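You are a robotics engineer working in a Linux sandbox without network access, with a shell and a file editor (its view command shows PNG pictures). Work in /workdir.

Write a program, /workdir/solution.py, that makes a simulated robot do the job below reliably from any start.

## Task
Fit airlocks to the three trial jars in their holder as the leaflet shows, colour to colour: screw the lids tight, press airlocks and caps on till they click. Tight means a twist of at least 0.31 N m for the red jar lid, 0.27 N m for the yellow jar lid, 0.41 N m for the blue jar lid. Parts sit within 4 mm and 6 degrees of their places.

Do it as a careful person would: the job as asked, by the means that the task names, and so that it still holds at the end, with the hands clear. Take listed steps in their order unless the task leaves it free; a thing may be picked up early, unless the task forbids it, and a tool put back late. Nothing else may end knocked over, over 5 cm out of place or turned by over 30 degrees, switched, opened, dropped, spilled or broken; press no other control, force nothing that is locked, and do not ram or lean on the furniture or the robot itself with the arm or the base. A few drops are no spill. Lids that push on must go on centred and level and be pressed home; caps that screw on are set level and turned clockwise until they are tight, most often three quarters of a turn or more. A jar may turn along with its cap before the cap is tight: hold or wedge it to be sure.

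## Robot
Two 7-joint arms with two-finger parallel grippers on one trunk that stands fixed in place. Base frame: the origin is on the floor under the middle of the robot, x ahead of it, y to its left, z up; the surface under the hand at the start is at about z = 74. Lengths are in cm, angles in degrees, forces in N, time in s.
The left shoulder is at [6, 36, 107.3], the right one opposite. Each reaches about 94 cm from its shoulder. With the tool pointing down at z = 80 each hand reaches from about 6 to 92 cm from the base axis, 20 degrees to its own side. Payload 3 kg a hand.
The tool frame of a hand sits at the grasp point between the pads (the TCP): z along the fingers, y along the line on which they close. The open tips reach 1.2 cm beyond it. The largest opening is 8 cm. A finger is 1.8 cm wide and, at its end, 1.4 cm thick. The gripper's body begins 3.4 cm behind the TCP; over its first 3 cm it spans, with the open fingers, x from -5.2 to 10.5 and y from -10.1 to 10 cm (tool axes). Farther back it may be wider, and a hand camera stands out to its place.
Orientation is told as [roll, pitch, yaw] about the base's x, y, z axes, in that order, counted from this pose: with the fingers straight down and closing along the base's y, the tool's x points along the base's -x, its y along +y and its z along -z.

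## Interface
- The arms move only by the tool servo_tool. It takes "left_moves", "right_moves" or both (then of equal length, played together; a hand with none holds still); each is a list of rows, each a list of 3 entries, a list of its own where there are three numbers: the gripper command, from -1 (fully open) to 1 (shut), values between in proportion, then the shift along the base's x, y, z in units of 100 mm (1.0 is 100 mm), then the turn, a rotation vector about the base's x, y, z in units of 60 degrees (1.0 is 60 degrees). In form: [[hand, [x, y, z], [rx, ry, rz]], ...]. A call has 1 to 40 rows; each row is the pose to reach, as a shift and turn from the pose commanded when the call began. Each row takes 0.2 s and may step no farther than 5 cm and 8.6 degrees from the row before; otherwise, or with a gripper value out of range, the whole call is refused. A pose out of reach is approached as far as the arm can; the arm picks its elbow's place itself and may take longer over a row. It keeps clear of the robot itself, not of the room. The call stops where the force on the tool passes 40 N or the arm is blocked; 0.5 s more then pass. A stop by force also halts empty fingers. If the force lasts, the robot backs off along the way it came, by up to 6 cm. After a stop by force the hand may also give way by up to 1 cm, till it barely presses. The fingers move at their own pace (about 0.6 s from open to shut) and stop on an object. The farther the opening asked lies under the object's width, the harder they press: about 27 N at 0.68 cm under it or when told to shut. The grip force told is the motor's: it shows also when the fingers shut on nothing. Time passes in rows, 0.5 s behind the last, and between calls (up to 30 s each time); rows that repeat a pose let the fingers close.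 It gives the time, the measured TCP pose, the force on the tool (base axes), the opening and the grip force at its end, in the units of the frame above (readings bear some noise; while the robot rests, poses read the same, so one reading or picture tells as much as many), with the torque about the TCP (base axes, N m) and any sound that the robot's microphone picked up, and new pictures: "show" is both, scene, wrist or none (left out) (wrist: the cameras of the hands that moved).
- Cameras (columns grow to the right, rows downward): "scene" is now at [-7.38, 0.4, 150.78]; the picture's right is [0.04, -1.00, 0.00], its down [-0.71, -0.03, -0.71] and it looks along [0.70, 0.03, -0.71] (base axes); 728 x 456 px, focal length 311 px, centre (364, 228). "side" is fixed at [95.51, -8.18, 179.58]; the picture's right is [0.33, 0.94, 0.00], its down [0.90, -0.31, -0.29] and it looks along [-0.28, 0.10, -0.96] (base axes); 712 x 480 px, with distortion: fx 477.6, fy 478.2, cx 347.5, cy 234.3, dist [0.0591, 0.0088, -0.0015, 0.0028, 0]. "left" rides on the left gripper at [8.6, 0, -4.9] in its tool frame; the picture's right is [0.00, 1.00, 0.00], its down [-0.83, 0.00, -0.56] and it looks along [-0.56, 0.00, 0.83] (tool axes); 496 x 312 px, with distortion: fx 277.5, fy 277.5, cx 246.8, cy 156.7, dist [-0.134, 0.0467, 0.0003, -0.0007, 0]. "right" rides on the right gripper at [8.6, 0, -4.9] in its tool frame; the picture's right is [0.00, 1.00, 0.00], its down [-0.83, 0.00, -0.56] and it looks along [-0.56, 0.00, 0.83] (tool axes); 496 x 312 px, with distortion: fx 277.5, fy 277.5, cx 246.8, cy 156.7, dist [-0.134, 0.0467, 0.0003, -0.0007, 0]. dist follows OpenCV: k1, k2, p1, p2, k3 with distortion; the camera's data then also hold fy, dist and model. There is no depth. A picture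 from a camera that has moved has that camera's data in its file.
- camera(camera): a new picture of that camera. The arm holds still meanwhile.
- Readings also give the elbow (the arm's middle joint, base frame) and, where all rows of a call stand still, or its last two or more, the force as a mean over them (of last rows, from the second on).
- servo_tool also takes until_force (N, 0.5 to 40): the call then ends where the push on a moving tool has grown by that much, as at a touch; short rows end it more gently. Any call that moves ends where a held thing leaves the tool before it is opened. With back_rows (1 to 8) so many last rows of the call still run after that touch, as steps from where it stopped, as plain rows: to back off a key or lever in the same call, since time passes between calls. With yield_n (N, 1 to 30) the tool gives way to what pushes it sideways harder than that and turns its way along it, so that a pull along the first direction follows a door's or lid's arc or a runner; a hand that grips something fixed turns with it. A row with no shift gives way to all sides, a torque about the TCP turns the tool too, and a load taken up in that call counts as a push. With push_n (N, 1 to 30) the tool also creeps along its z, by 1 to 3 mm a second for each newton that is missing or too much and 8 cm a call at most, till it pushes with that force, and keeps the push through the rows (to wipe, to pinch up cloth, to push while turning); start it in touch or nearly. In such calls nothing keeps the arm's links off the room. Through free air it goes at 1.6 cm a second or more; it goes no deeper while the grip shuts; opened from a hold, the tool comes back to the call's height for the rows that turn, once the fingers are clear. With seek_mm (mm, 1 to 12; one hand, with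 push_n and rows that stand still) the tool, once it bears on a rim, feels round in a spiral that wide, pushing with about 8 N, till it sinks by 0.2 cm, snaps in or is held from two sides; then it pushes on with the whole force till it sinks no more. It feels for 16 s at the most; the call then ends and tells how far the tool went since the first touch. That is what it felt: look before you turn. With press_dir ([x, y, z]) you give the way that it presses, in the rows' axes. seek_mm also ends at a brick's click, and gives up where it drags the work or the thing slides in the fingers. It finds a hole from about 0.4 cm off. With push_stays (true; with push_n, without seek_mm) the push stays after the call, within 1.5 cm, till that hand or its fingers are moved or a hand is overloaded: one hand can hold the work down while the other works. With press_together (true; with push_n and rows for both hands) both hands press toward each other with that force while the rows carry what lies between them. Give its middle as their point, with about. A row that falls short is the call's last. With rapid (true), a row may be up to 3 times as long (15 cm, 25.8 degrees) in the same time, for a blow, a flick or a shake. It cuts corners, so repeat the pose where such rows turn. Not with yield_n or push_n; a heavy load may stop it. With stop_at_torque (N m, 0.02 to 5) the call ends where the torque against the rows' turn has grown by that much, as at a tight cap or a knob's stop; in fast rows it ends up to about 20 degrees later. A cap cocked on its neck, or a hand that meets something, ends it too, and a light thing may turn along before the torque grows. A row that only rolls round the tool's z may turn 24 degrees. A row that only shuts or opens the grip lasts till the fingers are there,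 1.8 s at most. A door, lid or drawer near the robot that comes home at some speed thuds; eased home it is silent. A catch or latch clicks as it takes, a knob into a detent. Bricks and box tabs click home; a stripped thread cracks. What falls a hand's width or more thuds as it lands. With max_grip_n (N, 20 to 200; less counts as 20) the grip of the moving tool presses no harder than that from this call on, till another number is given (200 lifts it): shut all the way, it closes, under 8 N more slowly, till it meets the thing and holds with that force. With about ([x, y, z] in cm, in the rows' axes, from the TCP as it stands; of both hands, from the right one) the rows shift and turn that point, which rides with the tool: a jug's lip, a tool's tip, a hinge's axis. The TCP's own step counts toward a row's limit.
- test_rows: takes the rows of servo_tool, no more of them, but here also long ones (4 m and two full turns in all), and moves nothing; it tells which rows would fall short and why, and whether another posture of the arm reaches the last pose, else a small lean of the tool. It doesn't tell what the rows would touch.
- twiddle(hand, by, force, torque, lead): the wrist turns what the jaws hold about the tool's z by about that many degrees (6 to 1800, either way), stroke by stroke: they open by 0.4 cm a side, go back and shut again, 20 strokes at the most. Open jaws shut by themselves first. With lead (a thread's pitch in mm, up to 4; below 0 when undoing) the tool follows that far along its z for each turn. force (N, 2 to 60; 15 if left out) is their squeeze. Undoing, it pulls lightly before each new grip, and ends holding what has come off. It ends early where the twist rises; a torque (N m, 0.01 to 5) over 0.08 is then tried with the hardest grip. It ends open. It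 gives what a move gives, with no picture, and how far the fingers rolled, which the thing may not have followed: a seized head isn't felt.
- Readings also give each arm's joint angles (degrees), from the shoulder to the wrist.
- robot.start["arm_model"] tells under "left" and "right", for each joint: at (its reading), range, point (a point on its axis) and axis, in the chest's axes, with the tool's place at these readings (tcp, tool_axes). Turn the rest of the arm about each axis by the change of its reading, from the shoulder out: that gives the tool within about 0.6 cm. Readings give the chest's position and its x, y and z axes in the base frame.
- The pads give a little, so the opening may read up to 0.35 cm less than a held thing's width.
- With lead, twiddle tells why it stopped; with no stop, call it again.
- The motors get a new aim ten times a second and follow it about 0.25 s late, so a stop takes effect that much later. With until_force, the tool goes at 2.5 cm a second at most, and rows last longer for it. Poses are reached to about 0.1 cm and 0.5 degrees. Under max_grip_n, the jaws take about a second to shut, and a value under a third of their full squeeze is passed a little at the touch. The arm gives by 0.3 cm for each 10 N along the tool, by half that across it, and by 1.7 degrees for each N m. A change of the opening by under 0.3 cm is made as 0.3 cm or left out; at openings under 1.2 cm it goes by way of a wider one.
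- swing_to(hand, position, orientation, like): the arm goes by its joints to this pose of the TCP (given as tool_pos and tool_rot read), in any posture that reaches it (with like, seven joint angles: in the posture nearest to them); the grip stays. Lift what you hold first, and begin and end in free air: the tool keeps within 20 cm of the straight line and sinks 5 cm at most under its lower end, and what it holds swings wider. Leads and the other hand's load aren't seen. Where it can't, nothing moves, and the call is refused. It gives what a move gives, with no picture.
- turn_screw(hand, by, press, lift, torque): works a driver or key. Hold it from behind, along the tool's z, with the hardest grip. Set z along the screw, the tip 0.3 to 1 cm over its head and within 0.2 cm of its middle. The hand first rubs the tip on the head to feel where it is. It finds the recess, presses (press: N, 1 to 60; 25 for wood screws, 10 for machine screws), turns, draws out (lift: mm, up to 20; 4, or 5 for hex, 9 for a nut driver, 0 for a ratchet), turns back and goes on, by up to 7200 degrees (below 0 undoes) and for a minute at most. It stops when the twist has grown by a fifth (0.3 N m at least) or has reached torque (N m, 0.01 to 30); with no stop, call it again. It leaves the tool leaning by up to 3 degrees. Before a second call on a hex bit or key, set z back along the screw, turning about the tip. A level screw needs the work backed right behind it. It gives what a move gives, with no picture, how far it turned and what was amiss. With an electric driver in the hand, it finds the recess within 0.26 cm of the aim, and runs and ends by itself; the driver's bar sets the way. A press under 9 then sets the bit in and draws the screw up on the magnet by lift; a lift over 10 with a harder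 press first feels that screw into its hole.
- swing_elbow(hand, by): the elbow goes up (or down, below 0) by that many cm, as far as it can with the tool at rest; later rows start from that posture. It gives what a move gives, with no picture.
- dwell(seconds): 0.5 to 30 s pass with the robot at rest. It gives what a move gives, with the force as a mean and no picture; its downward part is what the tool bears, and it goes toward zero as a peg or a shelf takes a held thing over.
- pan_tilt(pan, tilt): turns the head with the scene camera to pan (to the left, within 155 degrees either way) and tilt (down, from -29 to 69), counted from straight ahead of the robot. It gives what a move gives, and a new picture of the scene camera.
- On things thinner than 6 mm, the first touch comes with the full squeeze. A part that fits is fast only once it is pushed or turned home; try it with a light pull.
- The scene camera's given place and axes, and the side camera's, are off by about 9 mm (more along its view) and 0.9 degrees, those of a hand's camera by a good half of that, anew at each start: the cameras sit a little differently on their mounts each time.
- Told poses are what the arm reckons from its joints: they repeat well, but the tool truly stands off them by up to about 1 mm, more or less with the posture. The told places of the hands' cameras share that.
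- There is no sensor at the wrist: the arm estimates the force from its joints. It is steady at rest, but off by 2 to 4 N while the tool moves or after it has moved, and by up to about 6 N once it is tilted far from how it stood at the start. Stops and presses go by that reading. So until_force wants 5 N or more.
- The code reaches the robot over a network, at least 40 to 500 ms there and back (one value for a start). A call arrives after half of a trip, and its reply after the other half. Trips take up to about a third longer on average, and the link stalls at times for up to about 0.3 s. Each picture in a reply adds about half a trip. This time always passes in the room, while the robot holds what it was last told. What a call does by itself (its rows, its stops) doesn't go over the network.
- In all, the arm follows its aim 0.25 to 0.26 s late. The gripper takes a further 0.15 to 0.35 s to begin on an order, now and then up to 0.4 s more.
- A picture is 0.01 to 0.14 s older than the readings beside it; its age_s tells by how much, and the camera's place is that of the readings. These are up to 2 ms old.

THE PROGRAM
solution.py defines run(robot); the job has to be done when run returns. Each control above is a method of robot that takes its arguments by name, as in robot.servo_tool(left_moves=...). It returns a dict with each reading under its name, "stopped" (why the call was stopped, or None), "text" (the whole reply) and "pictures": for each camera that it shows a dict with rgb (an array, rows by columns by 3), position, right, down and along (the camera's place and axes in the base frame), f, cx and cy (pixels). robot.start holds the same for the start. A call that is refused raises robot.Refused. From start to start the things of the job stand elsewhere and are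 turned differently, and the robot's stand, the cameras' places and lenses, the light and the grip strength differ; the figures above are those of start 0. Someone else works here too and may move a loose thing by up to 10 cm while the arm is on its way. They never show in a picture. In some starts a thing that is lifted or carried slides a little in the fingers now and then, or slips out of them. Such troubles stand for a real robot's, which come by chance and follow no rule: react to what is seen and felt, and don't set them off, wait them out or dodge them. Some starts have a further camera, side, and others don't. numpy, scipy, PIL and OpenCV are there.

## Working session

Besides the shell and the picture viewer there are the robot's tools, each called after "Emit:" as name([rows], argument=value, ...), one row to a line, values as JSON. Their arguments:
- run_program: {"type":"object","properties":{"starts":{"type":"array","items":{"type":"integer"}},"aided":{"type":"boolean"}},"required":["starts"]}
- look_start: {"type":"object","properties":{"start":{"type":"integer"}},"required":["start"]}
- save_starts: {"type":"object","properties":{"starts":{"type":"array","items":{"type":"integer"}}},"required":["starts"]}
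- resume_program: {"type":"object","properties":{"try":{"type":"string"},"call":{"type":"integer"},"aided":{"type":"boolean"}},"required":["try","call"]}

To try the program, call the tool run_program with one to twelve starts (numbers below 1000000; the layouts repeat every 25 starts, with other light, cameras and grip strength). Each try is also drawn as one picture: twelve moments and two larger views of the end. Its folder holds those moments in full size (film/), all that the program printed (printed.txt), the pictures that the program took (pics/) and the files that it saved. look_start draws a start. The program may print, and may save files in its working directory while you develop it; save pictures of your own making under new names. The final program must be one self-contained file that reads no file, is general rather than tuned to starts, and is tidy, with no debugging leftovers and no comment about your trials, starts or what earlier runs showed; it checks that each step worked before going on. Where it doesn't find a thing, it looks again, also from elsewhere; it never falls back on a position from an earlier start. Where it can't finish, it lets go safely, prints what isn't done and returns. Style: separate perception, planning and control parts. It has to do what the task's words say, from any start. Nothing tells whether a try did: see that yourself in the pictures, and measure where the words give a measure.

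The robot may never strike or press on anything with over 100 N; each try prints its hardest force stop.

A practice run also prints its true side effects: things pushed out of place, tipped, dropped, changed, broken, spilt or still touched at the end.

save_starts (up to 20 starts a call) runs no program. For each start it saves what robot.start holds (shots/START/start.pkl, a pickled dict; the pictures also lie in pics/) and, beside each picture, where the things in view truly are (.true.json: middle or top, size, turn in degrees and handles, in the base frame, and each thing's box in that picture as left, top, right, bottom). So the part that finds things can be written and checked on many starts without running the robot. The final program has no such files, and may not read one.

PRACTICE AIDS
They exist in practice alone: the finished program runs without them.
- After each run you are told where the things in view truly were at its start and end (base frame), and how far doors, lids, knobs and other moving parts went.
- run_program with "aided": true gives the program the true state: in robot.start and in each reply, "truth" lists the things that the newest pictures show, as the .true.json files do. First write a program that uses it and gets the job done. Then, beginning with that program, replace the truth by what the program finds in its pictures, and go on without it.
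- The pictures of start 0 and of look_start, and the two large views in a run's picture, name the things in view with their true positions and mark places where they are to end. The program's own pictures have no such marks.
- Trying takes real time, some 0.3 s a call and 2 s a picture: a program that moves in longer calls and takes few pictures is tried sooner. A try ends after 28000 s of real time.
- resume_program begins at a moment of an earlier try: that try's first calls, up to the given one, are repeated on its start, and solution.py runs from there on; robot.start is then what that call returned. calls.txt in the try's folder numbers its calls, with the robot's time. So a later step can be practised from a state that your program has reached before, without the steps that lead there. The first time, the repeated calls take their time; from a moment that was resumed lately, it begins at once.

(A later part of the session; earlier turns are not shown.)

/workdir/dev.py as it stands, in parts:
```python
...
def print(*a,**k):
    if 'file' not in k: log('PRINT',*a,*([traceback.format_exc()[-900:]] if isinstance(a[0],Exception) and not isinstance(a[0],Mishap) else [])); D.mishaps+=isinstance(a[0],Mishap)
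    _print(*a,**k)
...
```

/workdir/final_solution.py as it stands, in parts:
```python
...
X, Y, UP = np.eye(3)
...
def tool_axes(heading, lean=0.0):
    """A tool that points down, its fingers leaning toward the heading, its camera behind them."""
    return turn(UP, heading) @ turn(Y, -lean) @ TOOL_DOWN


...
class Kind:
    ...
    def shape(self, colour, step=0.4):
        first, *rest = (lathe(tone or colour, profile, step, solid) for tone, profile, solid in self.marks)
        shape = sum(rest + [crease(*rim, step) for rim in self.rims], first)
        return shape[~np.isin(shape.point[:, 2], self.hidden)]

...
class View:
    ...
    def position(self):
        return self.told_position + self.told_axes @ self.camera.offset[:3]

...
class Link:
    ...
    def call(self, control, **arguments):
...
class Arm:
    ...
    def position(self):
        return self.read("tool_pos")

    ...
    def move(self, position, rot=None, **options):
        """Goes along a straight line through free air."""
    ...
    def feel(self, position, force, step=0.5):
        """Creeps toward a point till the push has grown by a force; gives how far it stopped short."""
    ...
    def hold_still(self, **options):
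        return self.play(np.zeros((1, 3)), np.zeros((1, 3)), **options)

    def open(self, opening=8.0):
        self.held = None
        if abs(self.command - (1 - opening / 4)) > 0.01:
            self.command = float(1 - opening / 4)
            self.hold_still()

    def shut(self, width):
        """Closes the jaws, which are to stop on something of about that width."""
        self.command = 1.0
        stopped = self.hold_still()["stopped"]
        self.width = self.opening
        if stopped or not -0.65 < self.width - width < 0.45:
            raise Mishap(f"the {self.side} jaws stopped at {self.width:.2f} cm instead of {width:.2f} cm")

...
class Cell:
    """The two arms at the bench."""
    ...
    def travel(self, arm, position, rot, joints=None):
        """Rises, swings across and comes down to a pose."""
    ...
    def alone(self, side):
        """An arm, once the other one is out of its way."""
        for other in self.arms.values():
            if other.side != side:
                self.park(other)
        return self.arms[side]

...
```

Emit:
run_program(starts=[350,351,352,353,354,355,356,357,358,359])

```text
start 350: the program ran to its end; ended at 1120 s after 551 calls; force stops 0; side effects: none; picture: runs/038_start350/film.png
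truly, at the start (base frame, cm): red trial jar middle [73.8, 16.3, 80.4], turned 172.0 degrees; white float middle [84.0, -11.3, 75.1], turned -92.0 degrees; yellow trial jar middle [90.6, 33.3, 76.7], turned -91.0 degrees; white float middle [76.6, -30.6, 75.1], turned 2.0 degrees; blue trial jar middle [77.5, 26.0, 80.4], turned -90.0 degrees; white float middle [72.1, -22.7, 76.6], turned 26.0 degrees; red jar lid middle [68.5, 37.9, 75.9], turned -17.0 degrees; red airlock middle [78.0, -19.0, 79.3], turned -90.0 degrees; red airlock cap middle [75.7, -9.3, 75.6], turned 15.0 degrees; yellow jar lid middle [68.5, 26.0, 75.9], turned -90.0 degrees; yellow airlock middle [94.2, -26.4, 75.7], turned -5.0 degrees; yellow airlock cap middle [62.8, -12.4, 75.6], turned 103.0 degrees; blue jar lid middle [55.6, 34.6, 75.9], turned 12.0 degrees; blue airlock middle [83.0, 5.1, 76.3], turned 15.0 degrees; blue airlock cap middle [50.5, -2.9, 74.6], turned 40.0 degrees; jar holder middle [64.0, 6.0, 76.8], turned -90.0 degrees
truly, at the end (base frame, cm): red trial jar middle [64.9, 15.5, 81.4], turned -137.0 degrees; white float middle [64.9, -3.6, 90.8], turned 22.0 degrees; yellow trial jar middle [64.9, 6.0, 81.4], turned -52.0 degrees; white float middle [65.1, 6.1, 90.8], turned 97.0 degrees; blue trial jar middle [64.9, -3.6, 81.4], turned 129.0 degrees; white float middle [64.8, 15.4, 90.8], turned -117.0 degrees; red jar lid middle [64.9, 15.5, 86.6], turned -105.0 degrees; red airlock middle [64.9, 15.5, 89.6], turned -83.0 degrees; red airlock cap middle [64.9, 15.5, 93.2], turned -92.0 degrees; yellow jar lid middle [64.9, 6.0, 86.6], turned -165.0 degrees; yellow airlock middle [64.9, 6.0, 89.6], turned -134.0 degrees; yellow airlock cap middle [64.9,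 6.0, 93.2], turned 74.0 degrees; blue jar lid middle [64.9, -3.6, 86.6], turned -158.0 degrees; blue airlock middle [64.9, -3.6, 89.6], turned 18.0 degrees; blue airlock cap middle [64.9, -3.6, 93.2], turned 10.0 degrees
the hand met something on its way to the blue airlock
the right jaws stopped at 0.59 cm instead of 6.50 cm
red stack: done
yellow stack: done
blue stack: done

start 351: the program ran to its end; ended at 911 s after 488 calls; force stops 0; side effects: none; picture: runs/038_start351/film.png
truly, at the start (base frame, cm): red trial jar middle [74.5, 22.1, 80.4], turned -114.0 degrees; white float middle [75.3, 12.9, 76.6], turned 106.0 degrees; yellow trial jar middle [91.9, 42.6, 76.8], turned 90.0 degrees; white float middle [71.1, -17.3, 76.6], turned 119.0 degrees; blue trial jar middle [77.5, 31.0, 80.4], turned -90.0 degrees; white float middle [69.2, -25.1, 75.0], turned -178.0 degrees; red jar lid middle [67.1, 45.4, 75.9], turned -114.0 degrees; red airlock middle [91.9, -17.7, 75.7], turned 178.0 degrees; red airlock cap middle [70.1, -8.0, 75.6], turned -107.0 degrees; yellow jar lid middle [68.5, 31.0, 75.9], turned -90.0 degrees; yellow airlock middle [77.1, -30.7, 75.7], turned 88.0 degrees; yellow airlock cap middle [51.6, 4.0, 74.6], turned 162.0 degrees; blue jar lid middle [57.3, 39.4, 75.9], turned 174.0 degrees; blue airlock middle [84.4, 15.1, 75.9], turned -27.0 degrees; blue airlock cap middle [62.9, -14.6, 75.6], turned 83.0 degrees; jar holder middle [64.0, 11.0, 76.8], turned -90.0 degrees
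truly, at the end (base frame, cm): red trial jar middle [64.9, 20.6, 81.4], turned 69.0 degrees; white float middle [65.0, 11.0, 90.8], turned 106.0 degrees; yellow trial jar middle [64.8, 11.0, 81.4], turned 62.0 degrees; white float middle [64.9, 20.6, 90.8], turned -17.0 degrees; blue trial jar middle [65.0, 1.6, 81.4], turned 9.0 degrees; white float middle [65.1, 1.5, 90.8], turned 105.0 degrees; red jar lid middle [64.9, 20.6, 86.6], turned 8.0 degrees; red airlock middle [64.9, 20.6, 89.6], turned 70.0 degrees; red airlock cap middle [64.9, 20.6, 93.2], turned -21.0 degrees; yellow jar lid middle [64.8, 11.0, 86.6], turned -157.0 degrees; yellow airlock middle [64.8, 11.0, 89.6], turned 66.0 degrees; yellow airlock cap middle [64.8, 11.0, 93.2], turned -55.0 degrees; blue jar lid middle [65.0, 1.6, 86.6], turned -106.0 degrees; blue airlock middle [65.0, 1.6, 89.6], turned 115.0 degrees; blue airlock cap middle [65.0, 1.6, 93.3], turned -38.0 degrees
red stack: done
yellow stack: done
blue stack: done

start 352: the program ran to its end; ended at 1060 s after 495 calls; force stops 0; side effects: none; picture: runs/038_start352/film.png
truly, at the start (base frame, cm): red trial jar middle [75.2, 2.2, 80.4], turned -97.0 degrees; white float middle [83.1, -18.7, 75.6], turned -134.0 degrees; yellow trial jar middle [87.1, 30.7, 79.4], turned 114.0 degrees; white float middle [69.5, -24.0, 76.6], turned -90.0 degrees; blue trial jar middle [76.2, 10.5, 80.4], turned -146.0 degrees; white float middle [83.4, -34.2, 75.0], turned -128.0 degrees; red jar lid middle [66.8, 30.7, 75.9], turned 66.0 degrees; red airlock middle [74.5, -24.4, 76.7], turned -178.0 degrees; red airlock cap middle [75.3, -9.5, 75.6], turned 118.0 degrees; yellow jar lid middle [70.5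, 21.0, 75.9], turned 99.0 degrees; yellow airlock middle [81.4, -25.3, 76.6], turned 166.0 degrees; yellow airlock cap middle [67.3, -40.0, 74.6], turned 101.0 degrees; blue jar lid middle [57.3, 31.5, 75.9], turned -44.0 degrees; blue airlock middle [82.4, -7.8, 76.6], turned -7.0 degrees; blue airlock cap middle [60.8, -17.6, 75.6], turned 97.0 degrees; jar holder middle [64.0, 1.0, 76.8], turned -90.0 degrees
truly, at the end (base frame, cm): red trial jar middle [64.7, 10.6, 81.4], turned -162.0 degrees; white float middle [64.9, 10.6, 90.8], turned 24.0 degrees; yellow trial jar middle [64.7, 0.9, 81.4], turned -33.0 degrees; white float middle [65.0, 1.0, 90.8], turned 0.0 degrees; blue trial jar middle [64.8, -8.6, 81.4], turned -77.0 degrees; white float middle [64.9, -8.6, 90.8], turned 84.0 degrees; red jar lid middle [64.7, 10.6, 86.6], turned -122.0 degrees; red airlock middle [64.7, 10.6, 89.6], turned -2.0 degrees; red airlock cap middle [64.7, 10.6, 93.2], turned -145.0 degrees; yellow jar lid middle [64.7, 0.9, 86.6], turned -102.0 degrees; yellow airlock middle [64.7, 0.9, 89.6], turned 166.0 degrees; yellow airlock cap middle [64.7, 0.9, 93.2], turned 176.0 degrees; blue jar lid middle [64.8, -8.6, 86.6], turned -10.0 degrees; blue airlock middle [64.8, -8.6, 89.6], turned -142.0 degrees; blue airlock cap middle [64.8, -8.6, 93.2], turned -165.0 degrees
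red stack: done
yellow stack: done
blue stack: done

start 353: the program ran to its end; ended at 1049 s after 489 calls; force stops 0; side effects: none; picture: runs/038_start353/film.png
truly, at the start (base frame, cm): red trial jar middle [70.8, 7.3, 80.4], turned -139.0 degrees; white float middle [67.2, -7.9, 76.6], turned 139.0 degrees; yellow trial jar middle [86.4, 38.8, 76.8], turned -86.0 degrees; white float middle [67.7, -16.7, 76.6], turned 39.0 degrees; blue trial jar middle [72.5, 23.1, 80.4], turned -33.0 degrees; white float middle [67.6, -25.1, 76.6], turned -157.0 degrees; red jar lid middle [63.5, 35.0, 75.9], turned -90.0 degrees; red airlock middle [76.4, -19.6, 76.6], turned 164.0 degrees; red airlock cap middle [74.5, -4.2, 75.6], turned -87.0 degrees; yellow jar lid middle [63.5, 26.0, 75.9], turned -90.0 degrees; yellow airlock middle [76.8, -35.1, 75.7], turned 80.0 degrees; yellow airlock cap middle [55.3, -28.9, 75.3], turned -107.0 degrees; blue jar lid middle [52.3, 33.9, 75.9], turned -49.0 degrees; blue airlock middle [80.1, -10.9, 75.6], turned 0.0 degrees; blue airlock cap middle [49.5, 1.0, 75.1], turned -12.0 degrees; jar holder middle [59.0, 6.0, 76.8], turned -90.0 degrees
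truly, at the end (base frame, cm): red trial jar middle [59.9, 15.7, 81.4], turned -88.0 degrees; white float middle [59.7, 15.7, 90.8], turned -48.0 degrees; yellow trial jar middle [59.9, 6.0, 81.4], turned 178.0 degrees; white float middle [59.7, 5.8, 90.8], turned -103.0 degrees; blue trial jar middle [59.8, -3.3, 81.4], turned -77.0 degrees; white float middle [60.0, -3.4, 90.8], turned -173.0 degrees; red jar lid middle [59.9, 15.7, 86.6], turned -119.0 degrees; red airlock middle [59.9, 15.7, 89.6], turned 53.0 degrees; red airlock cap middle [59.9, 15.7, 93.2], turned 123.0 degrees; yellow jar lid middle [59.9, 6.0, 86.6], turned -163.0 degrees; yellow airlock middle [59.9, 6.0, 89.6], turned -172.0 degrees; yellow airlock cap middle [59.9, 6.0, 93.2], turned 145.0 degrees; blue jar lid middle [59.8, -3.3, 86.6], turned 10.0 degrees; blue airlock middle [59.8, -3.3, 89.6], turned 70.0 degrees; blue airlock cap middle [59.8, -3.3, 93.2], turned -168.0 degrees; straining cloth middle [62.0, -45.1, 76.0], its own corners [[58.6, -39.5, 74.1], [57.1, -49.5, 74.1], [64.2, -53.0, 74.1], [67.8, -35.5, 74.1]], 29% lying open
red stack: done
yellow stack: done
blue stack: done

start 354: the program ran to its end; ended at 872 s after 471 calls; force stops 0; side effects: none; picture: runs/038_start354/film.png
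truly, at the start (base frame, cm): red trial jar middle [71.8, 5.3, 80.4], turned -1.0 degrees; white float middle [67.7, -9.1, 76.6], turned 12.0 degrees; yellow trial jar middle [73.3, 44.9, 76.8], turned -5.0 degrees; white float middle [68.1, -22.7, 76.6], turned 121.0 degrees; blue trial jar middle [75.1, 20.7, 80.4], turned -23.0 degrees; white float middle [64.9, -35.1, 75.0], turned 176.0 degrees; red jar lid middle [63.5, 30.0, 75.9], turned -90.0 degrees; red airlock middle [73.0, -24.0, 79.3], turned -90.0 degrees; red airlock cap middle [76.3, -4.3, 75.6], turned 121.0 degrees; yellow jar lid middle [63.5, 21.0, 75.9], turned -90.0 degrees; yellow airlock middle [73.2, -38.8, 75.7], turned -90.0 degrees; yellow airlock cap middle [60.6, -23.1, 75.6], turned -28.0 degrees; blue jar lid middle [55.2, 27.8, 75.9], turned 98.0 degrees; blue airlock middle [70.1, -15.3, 76.6], turned -104.0 degrees; blue airlock cap middle [45.9, -3.9, 74.6], turned -128.0 degrees; jar holder middle [59.0, 1.0, 76.8], turned -90.0 degrees
truly, at the end (base frame, cm): red trial jar middle [59.8, 10.5, 81.4], turned 173.0 degrees; white float middle [59.9, 10.5, 90.8], turned -176.0 degrees; yellow trial jar middle [59.6, 0.9, 81.4], turned 17.0 degrees; white float middle [59.7, 0.8, 90.8], turned -15.0 degrees; blue trial jar middle [59.8, -8.5, 81.4], turned -60.0 degrees; white float middle [59.9, -8.5, 90.8], turned 98.0 degrees; red jar lid middle [59.8, 10.5, 86.6], turned 46.0 degrees; red airlock middle [59.8, 10.5, 89.6], turned -38.0 degrees; red airlock cap middle [59.8, 10.5, 93.2], turned -173.0 degrees; yellow jar lid middle [59.6, 0.9, 86.6], turned -142.0 degrees; yellow airlock middle [59.6, 0.9, 89.6], turned 131.0 degrees; yellow airlock cap middle [59.6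, 0.9, 93.2], turned -103.0 degrees; blue jar lid middle [59.8, -8.5, 86.6], turned 170.0 degrees; blue airlock middle [59.8, -8.5, 89.6], turned -15.0 degrees; blue airlock cap middle [59.8, -8.5, 93.2], turned -165.0 degrees; straining cloth middle [62.0, -50.1, 76.0], its own corners [[58.6, -44.5, 74.1], [57.1, -54.5, 74.1], [64.2, -58.0, 74.1], [67.8, -40.5, 74.1]], 29% lying open
red stack: done
yellow stack: done
blue stack: done

start 355: the program ran to its end; ended at 904 s after 467 calls; force stops 0; side effects: none; picture: runs/038_start355/film.png
truly, at the start (base frame, cm): red trial jar middle [75.8, 1.1, 80.4], turned 25.0 degrees; white float middle [68.9, -1.7, 76.6], turned -78.0 degrees; yellow trial jar middle [81.1, 27.2, 79.4], turned 14.0 degrees; white float middle [64.0, -29.0, 76.0], turned 44.0 degrees; blue trial jar middle [75.1, 14.9, 80.4], turned -93.0 degrees; white float middle [62.6, -36.9, 76.0], turned -46.0 degrees; red jar lid middle [64.1, 29.4, 75.9], turned -11.0 degrees; red airlock middle [66.5, -32.6, 76.6], turned -93.0 degrees; red airlock cap middle [76.8, -12.3, 75.6], turned 8.0 degrees; yellow jar lid middle [65.6, 16.6, 75.9], turned 24.0 degrees; yellow airlock middle [84.5, -45.5, 75.7], turned -48.0 degrees; yellow airlock cap middle [52.4, -40.0, 74.6], turned -18.0 degrees; blue jar lid middle [48.2, 23.9, 75.4], turned -137.0 degrees; blue airlock middle [76.0, -21.1, 76.6], turned -179.0 degrees; blue airlock cap middle [61.3, -43.7, 74.6], turned 139.0 degrees; jar holder middle [59.0, -4.0, 76.8], turned -90.0 degrees
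truly, at the end (base frame, cm): red trial jar middle [59.8, 5.5, 81.4], turned -31.0 degrees; white float middle [59.9, 5.2, 90.8], turned -123.0 degrees; yellow trial jar middle [60.0, -4.0, 81.4], turned -15.0 degrees; white float middle [59.8, -13.6, 90.8], turned -23.0 degrees; blue trial jar middle [59.7, -13.4, 81.4], turned 121.0 degrees; white float middle [59.8, -4.0, 90.8], turned -172.0 degrees; red jar lid middle [59.8, 5.5, 86.6], turned 136.0 degrees; red airlock middle [59.8, 5.5, 89.6], turned 49.0 degrees; red airlock cap middle [59.8, 5.5, 93.2], turned -180.0 degrees; yellow jar lid middle [60.0, -4.0, 86.6], turned -70.0 degrees; yellow airlock middle [60.0, -4.0, 89.6], turned -43.0 degrees; yellow airlock cap middle [60.0, -4.0, 93.2], turned -111.0 degrees; blue jar lid middle [59.7, -13.4, 86.6], turned -143.0 degrees; blue airlock middle [59.7, -13.4, 89.6], turned -49.0 degrees; blue airlock cap middle [59.7, -13.4, 93.2], turned -57.0 degrees; straining cloth middle [62.0, -55.1, 76.0], its own corners [[58.6, -49.5, 74.1], [57.1, -59.5, 74.1], [64.2, -63.0, 74.1], [67.8, -45.5, 74.1]], 29% lying open
red stack: done
yellow stack: done
blue stack: done

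start 356: the program ran to its end; ended at 1166 s after 548 calls; force stops 0; side effects: none; picture: runs/038_start356/film.png
truly, at the start (base frame, cm): red trial jar middle [77.5, 6.1, 80.4], turned 102.0 degrees; white float middle [73.7, -13.5, 76.6], turned 112.0 degrees; yellow trial jar middle [77.2, 43.2, 76.8], turned -2.0 degrees; white float middle [69.5, -21.7, 76.6], turned 117.0 degrees; blue trial jar middle [79.8, 20.6, 80.4], turned -3.0 degrees; white float middle [84.9, -23.3, 75.0], turned -95.0 degrees; red jar lid middle [67.1, 32.2, 75.9], turned -54.0 degrees; red airlock middle [69.1, -28.0, 76.6], turned -115.0 degrees; red airlock cap middle [76.5, -3.7, 75.6], turned -2.0 degrees; yellow jar lid middle [68.5, 21.0, 75.9], turned -90.0 degrees; yellow airlock middle [91.5, -34.3, 75.7], turned 174.0 degrees; yellow airlock cap middle [64.8, -35.8, 74.6], turned -47.0 degrees; blue jar lid middle [56.6, 30.6, 75.9], turned -45.0 degrees; blue airlock middle [79.7, -14.8, 76.6], turned -82.0 degrees; blue airlock cap middle [49.8, -6.7, 74.6], turned 149.0 degrees; jar holder middle [64.0, 1.0, 76.8], turned -90.0 degrees
truly, at the end (base frame, cm): red trial jar middle [64.7, 10.5, 81.4], turned 155.0 degrees; white float middle [64.7, 0.8, 90.8], turned 80.0 degrees; yellow trial jar middle [64.9, 0.9, 81.4], turned 168.0 degrees; white float middle [64.9, -8.4, 90.8], turned -143.0 degrees; blue trial jar middle [64.9, -8.5, 81.4], turned -40.0 degrees; white float middle [64.8, 10.4, 90.8], turned 30.0 degrees; red jar lid middle [64.7, 10.5, 86.6], turned 111.0 degrees; red airlock middle [64.7, 10.5, 89.6], turned -40.0 degrees; red airlock cap middle [64.7, 10.5, 93.2], turned -145.0 degrees; yellow jar lid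 middle [64.9, 0.9, 86.6], turned -160.0 degrees; yellow airlock middle [64.9, 0.9, 89.6], turned -120.0 degrees; yellow airlock cap middle [64.9, 0.9, 93.2], turned 28.0 degrees; blue jar lid middle [64.9, -8.5, 86.6], turned -6.0 degrees; blue airlock middle [64.9, -8.5, 89.6], turned -47.0 degrees; blue airlock cap middle [64.9, -8.5, 93.2], turned 22.0 degrees
the yellow airlock slipped out of the right hand
the hand met something on its way to the yellow airlock
red stack: done
yellow stack: done
blue stack: done

start 357: the program ran to its end; ended at 954 s after 481 calls; force stops 0; side effects: none; picture: runs/038_start357/film.png
truly, at the start (base frame, cm): red trial jar middle [74.5, 14.0, 80.4], turned -103.0 degrees; white float middle [78.8, -10.8, 75.1], turned -83.0 degrees; yellow trial jar middle [80.1, 37.4, 79.4], turned -36.0 degrees; white float middle [64.5, -19.0, 76.6], turned -90.0 degrees; blue trial jar middle [72.5, 26.0, 80.4], turned -90.0 degrees; white float middle [67.3, -23.3, 76.6], turned 127.0 degrees; red jar lid middle [62.3, 38.6, 75.9], turned -99.0 degrees; red airlock middle [73.0, -19.0, 79.3], turned -90.0 degrees; red airlock cap middle [68.9, 4.1, 75.6], turned 11.0 degrees; yellow jar lid middle [63.5, 26.0, 75.9], turned -90.0 degrees; yellow airlock middle [76.5, -24.0, 76.6], turned -168.0 degrees; yellow airlock cap middle [62.2, -13.2, 75.6], turned -130.0 degrees; blue jar lid middle [52.4, 39.6, 75.7], turned 170.0 degrees; blue airlock middle [74.8, 5.3, 76.6], turned -156.0 degrees; blue airlock cap middle [44.1, -1.5, 74.6], turned 169.0 degrees; jar holder middle [59.0, 6.0, 76.8], turned -90.0 degrees
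truly, at the end (base frame, cm): red trial jar middle [60.0, 15.6, 81.4], turned -33.0 degrees; white float middle [59.8, 15.7, 90.8], turned -23.0 degrees; yellow trial jar middle [59.9, 5.9, 81.4], turned -61.0 degrees; white float middle [59.9, -3.6, 90.8], turned 120.0 degrees; blue trial jar middle [59.9, -3.6, 81.4], turned -130.0 degrees; white float middle [59.8, 5.9, 90.8], turned -166.0 degrees; red jar lid middle [60.0, 15.6, 86.6], turned 122.0 degrees; red airlock middle [60.0, 15.6, 89.6], turned -98.0 degrees; red airlock cap middle [60.0, 15.6, 93.2], turned -5.0 degrees; yellow jar lid middle [59.9, 5.9, 86.6], turned -163.0 degrees; yellow airlock middle [59.9, 5.9, 89.6], turned -43.0 degrees; yellow airlock cap middle [59.9, 5.9, 93.2], turned -78.0 degrees; blue jar lid middle [59.9, -3.6, 86.6], turned 51.0 degrees; blue airlock middle [59.9, -3.6, 89.6], turned 39.0 degrees; blue airlock cap middle [59.9, -3.6, 93.2], turned 12.0 degrees; straining cloth middle [62.0, -45.1, 76.0], its own corners [[58.6, -39.5, 74.1], [57.1, -49.5, 74.1], [64.2, -53.0, 74.1], [67.8, -35.5, 74.1]], 29% lying open
the white float isn't where it was
red stack: done
yellow stack: done
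blue stack: done

start 358: the program ran to its end; ended at 980 s after 500 calls; force stops 0; side effects: none; picture: runs/038_start358/film.png
truly, at the start (base frame, cm): red trial jar middle [72.5, 12.0, 80.4], turned -90.0 degrees; white float middle [73.4, 3.6, 76.6], turned -168.0 degrees; yellow trial jar middle [75.3, 46.1, 76.8], turned -23.0 degrees; white float middle [73.6, -34.9, 75.0], turned -4.0 degrees; blue trial jar middle [72.5, 21.0, 80.4], turned -90.0 degrees; white float middle [64.5, -30.0, 76.6], turned -90.0 degrees; red jar lid middle [62.1, 34.6, 75.9], turned -11.0 degrees; red airlock middle [76.4, -23.4, 76.6], turned 99.0 degrees; red airlock cap middle [68.1, -18.1, 75.6], turned -11.0 degrees; yellow jar lid middle [63.5, 21.0, 75.9], turned -90.0 degrees; yellow airlock middle [68.6, -30.6, 76.6], turned 88.0 degrees; yellow airlock cap middle [47.7, -6.7, 74.6], turned -163.0 degrees; blue jar lid middle [47.9, 30.1, 75.0], turned -28.0 degrees; blue airlock middle [73.8, -14.1, 76.6], turned 168.0 degrees; blue airlock cap middle [56.0, -22.4, 75.6], turned 54.0 degrees; jar holder middle [59.0, 1.0, 76.8], turned -90.0 degrees
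truly, at the end (base frame, cm): red trial jar middle [59.6, 10.7, 81.4], turned 98.0 degrees; white float middle [59.8, 10.7, 90.8], turned 169.0 degrees; yellow trial jar middle [59.7, 1.1, 81.4], turned -153.0 degrees; white float middle [59.5, -8.8, 90.8], turned -119.0 degrees; blue trial jar middle [59.7, -8.6, 81.4], turned -134.0 degrees; white float middle [59.6, 1.0, 90.8], turned 135.0 degrees; red jar lid middle [59.6, 10.7, 86.6], turned -178.0 degrees; red airlock middle [59.6, 10.7, 89.6], turned 142.0 degrees; red airlock cap middle [59.6, 10.7, 93.2], turned 86.0 degrees; yellow jar lid middle [59.7, 1.1, 86.6], turned -143.0 degrees; yellow airlock middle [59.7, 1.1, 89.6], turned 75.0 degrees; yellow airlock cap middle [59.7, 1.1, 93.2], turned 153.0 degrees; blue jar lid middle [59.7, -8.6, 86.6], turned 153.0 degrees; blue airlock middle [59.7, -8.6, 89.6], turned -23.0 degrees; blue airlock cap middle [59.7, -8.6, 93.3], turned 152.0 degrees; straining cloth middle [62.0, -50.1, 76.0], its own corners [[58.6, -44.5, 74.1], [57.1, -54.5, 74.1], [64.2, -58.0, 74.1], [67.8, -40.5, 74.1]], 29% lying open
red stack: done
yellow stack: done
blue stack: done

start 359: the program ran to its end; ended at 851 s after 475 calls; force stops 0; side effects: none; picture: runs/038_start359/film.png
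truly, at the start (base frame, cm): red trial jar middle [73.6, -3.9, 80.4], turned 140.0 degrees; white float middle [66.0, -21.5, 76.6], turned 16.0 degrees; yellow trial jar middle [76.4, 33.5, 79.4], turned 101.0 degrees; white float middle [66.3, -28.4, 76.6], turned -90.0 degrees; blue trial jar middle [72.5, 16.0, 80.4], turned -90.0 degrees; white float middle [66.5, -37.4, 76.6], turned 80.0 degrees; red jar lid middle [63.5, 25.0, 75.9], turned -90.0 degrees; red airlock middle [73.0, -29.0, 79.3], turned -90.0 degrees; red airlock cap middle [71.8, 7.1, 75.6], turned -104.0 degrees; yellow jar lid middle [63.5, 16.0, 75.9], turned -90.0 degrees; yellow airlock middle [71.0, -45.2, 75.7], turned 81.0 degrees; yellow airlock cap middle [44.4, -15.4, 74.6], turned -133.0 degrees; blue jar lid middle [58.2, 33.1, 75.0], turned 153.0 degrees; blue airlock middle [76.8, -16.6, 76.6], turned 68.0 degrees; blue airlock cap middle [53.6, -42.6, 74.6], turned -179.0 degrees; jar holder middle [59.0, -4.0, 76.8], turned -90.0 degrees
truly, at the end (base frame, cm): red trial jar middle [59.9, 5.4, 81.4], turned -180.0 degrees; white float middle [59.9, -3.8, 90.8], turned -83.0 degrees; yellow trial jar middle [59.9, -3.8, 81.4], turned -34.0 degrees; white float middle [59.9, -13.6, 90.8], turned 97.0 degrees; blue trial jar middle [59.8, -13.6, 81.4], turned 121.0 degrees; white float middle [59.7, 5.5, 90.8], turned 148.0 degrees; red jar lid middle [59.9, 5.4, 86.6], turned 168.0 degrees; red airlock middle [59.9, 5.4, 89.6], turned -38.0 degrees; red airlock cap middle [59.9, 5.4, 93.2], turned 114.0 degrees; yellow jar lid middle [59.9, -3.8, 86.6], turned -178.0 degrees; yellow airlock middle [59.9, -3.8, 89.6], turned -180.0 degrees; yellow airlock cap middle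 [59.9, -3.8, 93.2], turned 100.0 degrees; blue jar lid middle [59.8, -13.6, 86.6], turned -126.0 degrees; blue airlock middle [59.8, -13.6, 89.6], turned 38.0 degrees; blue airlock cap middle [59.8, -13.6, 93.2], turned 17.0 degrees; straining cloth middle [62.0, -55.1, 76.0], its own corners [[58.6, -49.5, 74.1], [57.1, -59.5, 74.1], [64.2, -63.0, 74.1], [67.8, -45.5, 74.1]], 29% lying open
the blue airlock slipped out of the right hand
red stack: done
yellow stack: done
blue stack: done
```

```bash
cd /workdir && cmp solution.py final_solution.py && cmp solution.py runs/038_start351/solution.py; tail -1 runs/038_start351/calls.txt; tail -1 runs/038_start358/calls.txt; cat > pull.py <<'E'


def run(robot):
    cell = Cell(robot)
    seen = cell.link.call("pan_tilt", pan=0, tilt=45)["truth"]
    for colour in ("blue", "yellow", "red"):
        xy = next(t["centre"][:2] for t in seen if t["name"] == f"{colour} airlock cap")
        arm = cell.alone("right" if xy[1] < 3 else "left")
        arm.open(5.5)
        cell.travel(arm, np.r_[xy, 101.0], tool_axes(0))
        def tell(tag):
            reply = arm.hold_still(show="wrist")
            print(colour, tag, [(t["name"][len(colour) + 1:], t["centre"][2]) for t in reply["truth"] if colour in t["name"]])
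        tell("before")
        arm.feel(np.r_[xy, 94.0], 10)
        arm.shut(3.9)
        arm.feel(arm.position + 1.0 * UP, 6, 0.2)
        tell("lifted")
        arm.feel(np.r_[arm.position[:2], 94.0], 6, 0.2)
        arm.open(5.5)
        arm.move(arm.position + 7 * UP)
E
cat final_solution.py pull.py > solution.py && python3 -m py_compile solution.py
```

```text
485 911.4 s swing_to
499 979.4 s swing_to
```

View /workdir/runs/038_start356/film.png

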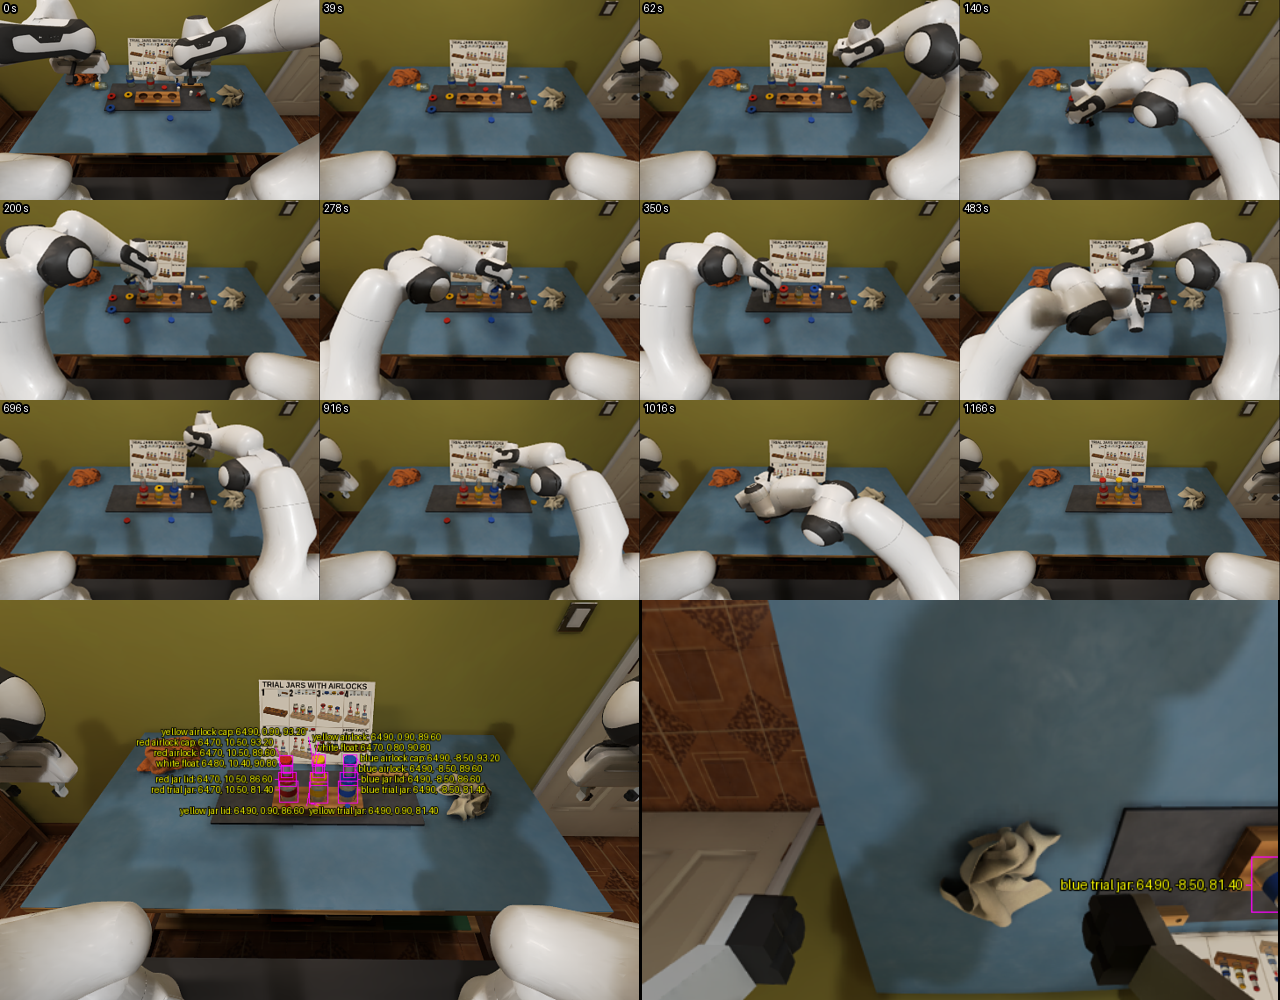

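Emit:
resume_program(try="038_start351", call=485, aided=true)

```text
start 351: the program crashed; ended at 924 s after 6 calls; force stops 0; side effects: none; picture: runs/039_start351/film.png
truly, at the start (base frame, cm): red trial jar middle [74.5, 22.1, 80.4], turned -114.0 degrees; white float middle [75.3, 12.9, 76.6], turned 106.0 degrees; yellow trial jar middle [91.9, 42.6, 76.8], turned 90.0 degrees; white float middle [71.1, -17.3, 76.6], turned 119.0 degrees; blue trial jar middle [77.5, 31.0, 80.4], turned -90.0 degrees; white float middle [69.2, -25.1, 75.0], turned -178.0 degrees; red jar lid middle [67.1, 45.4, 75.9], turned -114.0 degrees; red airlock middle [91.9, -17.7, 75.7], turned 178.0 degrees; red airlock cap middle [70.1, -8.0, 75.6], turned -107.0 degrees; yellow jar lid middle [68.5, 31.0, 75.9], turned -90.0 degrees; yellow airlock middle [77.1, -30.7, 75.7], turned 88.0 degrees; yellow airlock cap middle [51.6, 4.0, 74.6], turned 162.0 degrees; blue jar lid middle [57.3, 39.4, 75.9], turned 174.0 degrees; blue airlock middle [84.4, 15.1, 75.9], turned -27.0 degrees; blue airlock cap middle [62.9, -14.6, 75.6], turned 83.0 degrees; jar holder middle [64.0, 11.0, 76.8], turned -90.0 degrees
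truly, at the end (base frame, cm): red trial jar middle [64.7, 20.5, 81.4], turned 69.0 degrees; white float middle [65.0, 11.2, 90.9], turned 107.0 degrees; yellow trial jar middle [65.0, 11.2, 81.4], turned 44.0 degrees; white float middle [64.4, 20.5, 90.8], turned -16.0 degrees; blue trial jar middle [65.0, 1.7, 81.4], turned 10.0 degrees; white float middle [72.4, -2.7, 76.6], turned 103.0 degrees; red jar lid middle [64.7, 20.5, 86.6], turned 8.0 degrees; red airlock middle [64.7, 20.5, 89.6], turned 55.0 degrees; red airlock cap middle [64.7, 20.5, 93.2], turned -24.0 degrees; yellow jar lid middle [65.0, 11.2, 86.7], turned -159.0 degrees; yellow airlock middle [65.0, 11.2, 89.7], turned 65.0 degrees; yellow airlock cap middle [65.0, 11.2, 93.3], turned -55.0 degrees; blue jar lid middle [65.0, 1.7, 86.6], turned -105.0 degrees; blue airlock middle [62.0, 36.4, 76.7], turned -89.0 degrees; blue airlock cap middle [65.0, 1.8, 87.7], turned -37.0 degrees; jar holder middle [64.0, 11.1, 76.8], turned -90.0 degrees
blue before [('trial jar', 81.4), ('jar lid', 86.6), ('airlock', 76.7), ('airlock cap', 87.7)]
Traceback (most recent call last):
  File "solution.py", line 2171, in run
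    arm.shut(3.9)
    ~~~~~~~~^^^^^
  File "solution.py", line 1583, in shut
    raise Mishap(f"the {self.side} jaws stopped at {self.width:.2f} cm instead of {width:.2f} cm")
<run_path>.Mishap: the right jaws stopped at 0.00 cm instead of 3.90 cm
```

Emit:
resume_program(try="038_start358", call=499, aided=true)

```text
start 358: the program crashed; ended at 1023 s after 26 calls; force stops 0; side effects: none; picture: runs/040_start358/film.png
truly, at the start (base frame, cm): red trial jar middle [72.5, 12.0, 80.4], turned -90.0 degrees; white float middle [73.4, 3.6, 76.6], turned -168.0 degrees; yellow trial jar middle [75.3, 46.1, 76.8], turned -23.0 degrees; white float middle [73.6, -34.9, 75.0], turned -4.0 degrees; blue trial jar middle [72.5, 21.0, 80.4], turned -90.0 degrees; white float middle [64.5, -30.0, 76.6], turned -90.0 degrees; red jar lid middle [62.1, 34.6, 75.9], turned -11.0 degrees; red airlock middle [76.4, -23.4, 76.6], turned 99.0 degrees; red airlock cap middle [68.1, -18.1, 75.6], turned -11.0 degrees; yellow jar lid middle [63.5, 21.0, 75.9], turned -90.0 degrees; yellow airlock middle [68.6, -30.6, 76.6], turned 88.0 degrees; yellow airlock cap middle [47.7, -6.7, 74.6], turned -163.0 degrees; blue jar lid middle [47.9, 30.1, 75.0], turned -28.0 degrees; blue airlock middle [73.8, -14.1, 76.6], turned 168.0 degrees; blue airlock cap middle [56.0, -22.4, 75.6], turned 54.0 degrees; jar holder middle [59.0, 1.0, 76.8], turned -90.0 degrees
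truly, at the end (base frame, cm): red trial jar middle [59.6, 10.6, 81.4], turned 98.0 degrees; white float middle [67.6, 14.3, 76.6], turned 165.0 degrees; yellow trial jar middle [59.7, 1.1, 81.4], turned -154.0 degrees; white float middle [59.6, -8.4, 90.8], turned -149.0 degrees; blue trial jar middle [59.8, -8.6, 81.4], turned -135.0 degrees; white float middle [59.6, 0.9, 90.8], turned 134.0 degrees; red jar lid middle [59.6, 10.6, 86.6], turned -178.0 degrees; red airlock middle [59.1, 30.1, 76.6], turned 88.0 degrees; red airlock cap middle [59.7, 10.7, 87.7], turned 86.0 degrees; yellow jar lid middle [59.7, 1.1, 86.6], turned -143.0 degrees; yellow airlock middle [59.7, 1.1, 89.6], turned 75.0 degrees; yellow airlock cap middle [59.7, 1.1, 93.2], turned 151.0 degrees; blue jar lid middle [59.8, -8.6, 86.6], turned 152.0 degrees; blue airlock middle [59.8, -8.6, 89.6], turned -23.0 degrees; blue airlock cap middle [59.8, -8.6, 93.3], turned 152.0 degrees; jar holder middle [59.0, 1.0, 76.8], turned -90.0 degrees
blue before [('trial jar', 81.4), ('jar lid', 86.6), ('airlock', 89.6), ('airlock cap', 93.3)]
blue lifted [('trial jar', 81.7), ('jar lid', 86.9), ('airlock', 89.9), ('airlock cap', 93.5)]
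yellow before [('trial jar', 81.4), ('jar lid', 86.6), ('airlock', 89.6), ('airlock cap', 93.2)]
yellow lifted [('trial jar', 82.4), ('jar lid', 87.6), ('airlock', 90.6), ('airlock cap', 94.2)]
red before [('trial jar', 81.4), ('jar lid', 86.6), ('airlock', 76.6), ('airlock cap', 87.7)]
Traceback (most recent call last):
  File "solution.py", line 2171, in run
    arm.shut(3.9)
    ~~~~~~~~^^^^^
  File "solution.py", line 1583, in shut
    raise Mishap(f"the {self.side} jaws stopped at {self.width:.2f} cm instead of {width:.2f} cm")
<run_path>.Mishap: the left jaws stopped at 0.00 cm instead of 3.90 cm
```

```bash
cd /workdir && cp final_solution.py solution.py && cat src/*.py | cmp - solution.py && for r in runs/038_start35*; do cmp solution.py $r/solution.py || echo DIFF $r; done; python3 -m py_compile solution.py && echo compiled; wc -l solution.py; grep -c "^def run" solution.py; grep -n "truth\|pickle\|DEV\|def tell\|imwrite\|imread" solution.py; awk 'length>120' solution.py | wc -l; tail -8 solution.py; cat runs/038_start35*/printed.txt | sort | uniq -c
```

```text
compiled
2155 solution.py
1
0


def run(robot):
    job = Job(robot)
    try:
        job.work()
    finally:
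        job.finish()
     10 blue stack: done
     10 red stack: done
      1 the blue airlock slipped out of the right hand
      1 the hand met something on its way to the blue airlock
      1 the hand met something on its way to the yellow airlock
      1 the right jaws stopped at 0.59 cm instead of 6.50 cm
      1 the white float isn't where it was
      1 the yellow airlock slipped out of the right hand
     10 yellow stack: done
```

```bash
cd /workdir && python3 - <<'E'
import glob,os,cv2,numpy as np
rows=[]
for run in ('038_start351','039_start351','038_start358','040_start358'):
    f=sorted(glob.glob(f'runs/{run}/film/*.png'))[-1]
    im=cv2.imread(f); h,w=im.shape[:2]
    im=cv2.resize(im[int(.2*h):int(.65*h),int(.25*w):int(.75*w)],(700,394),interpolation=cv2.INTER_CUBIC)
    cv2.putText(im,run+(' (the try)' if run<'039' else ' (replay)'),(5,22),0,.7,(0,255,255),2); rows.append(im)
cv2.imwrite('v/a.png',np.vstack([np.hstack(rows[:2]),np.hstack(rows[2:])]))
E
```

```text
(no output)
```

View /workdir/v/a.png

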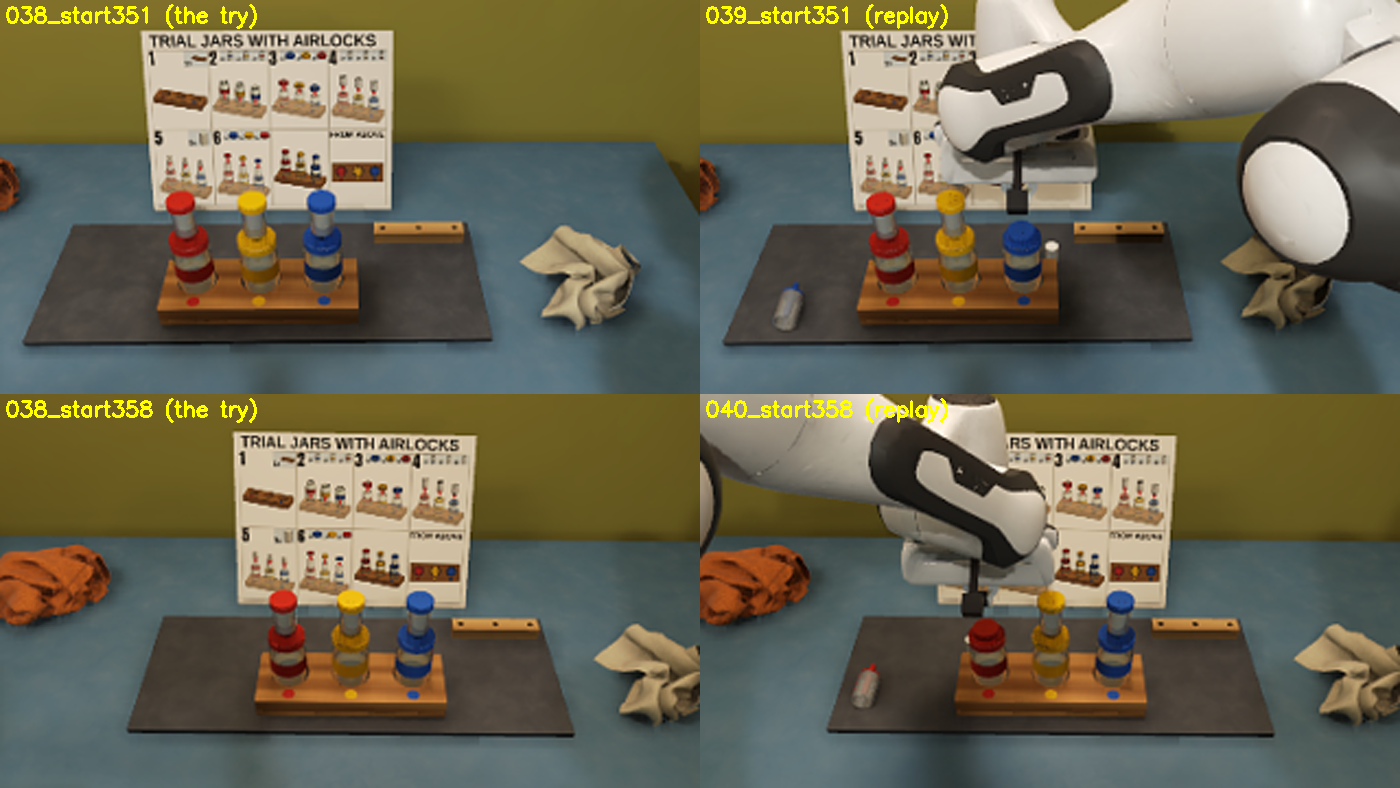

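```bash
cd /workdir && cmp solution.py final_solution.py && echo same && python3 -m py_compile solution.py && echo compiles && wc -l solution.py && grep -nE "open\(|pickle|truth|imwrite|\.save\(" solution.py | head
```

```text
same
compiles
2155 solution.py
1571:    def open(self, opening=8.0):
1677:            arm.open()
1695:                    arm.open()
1763:    cell.arms[stance.side].open(stance.opening)
1794:    arm.open(stance.opening)
1880:            arm.open(7.4)
1894:    arm.open(tips.width)
1954:        upper.open(7.4)
1965:        arm.open(7.4)
1978:            arm.open(7.4)
```

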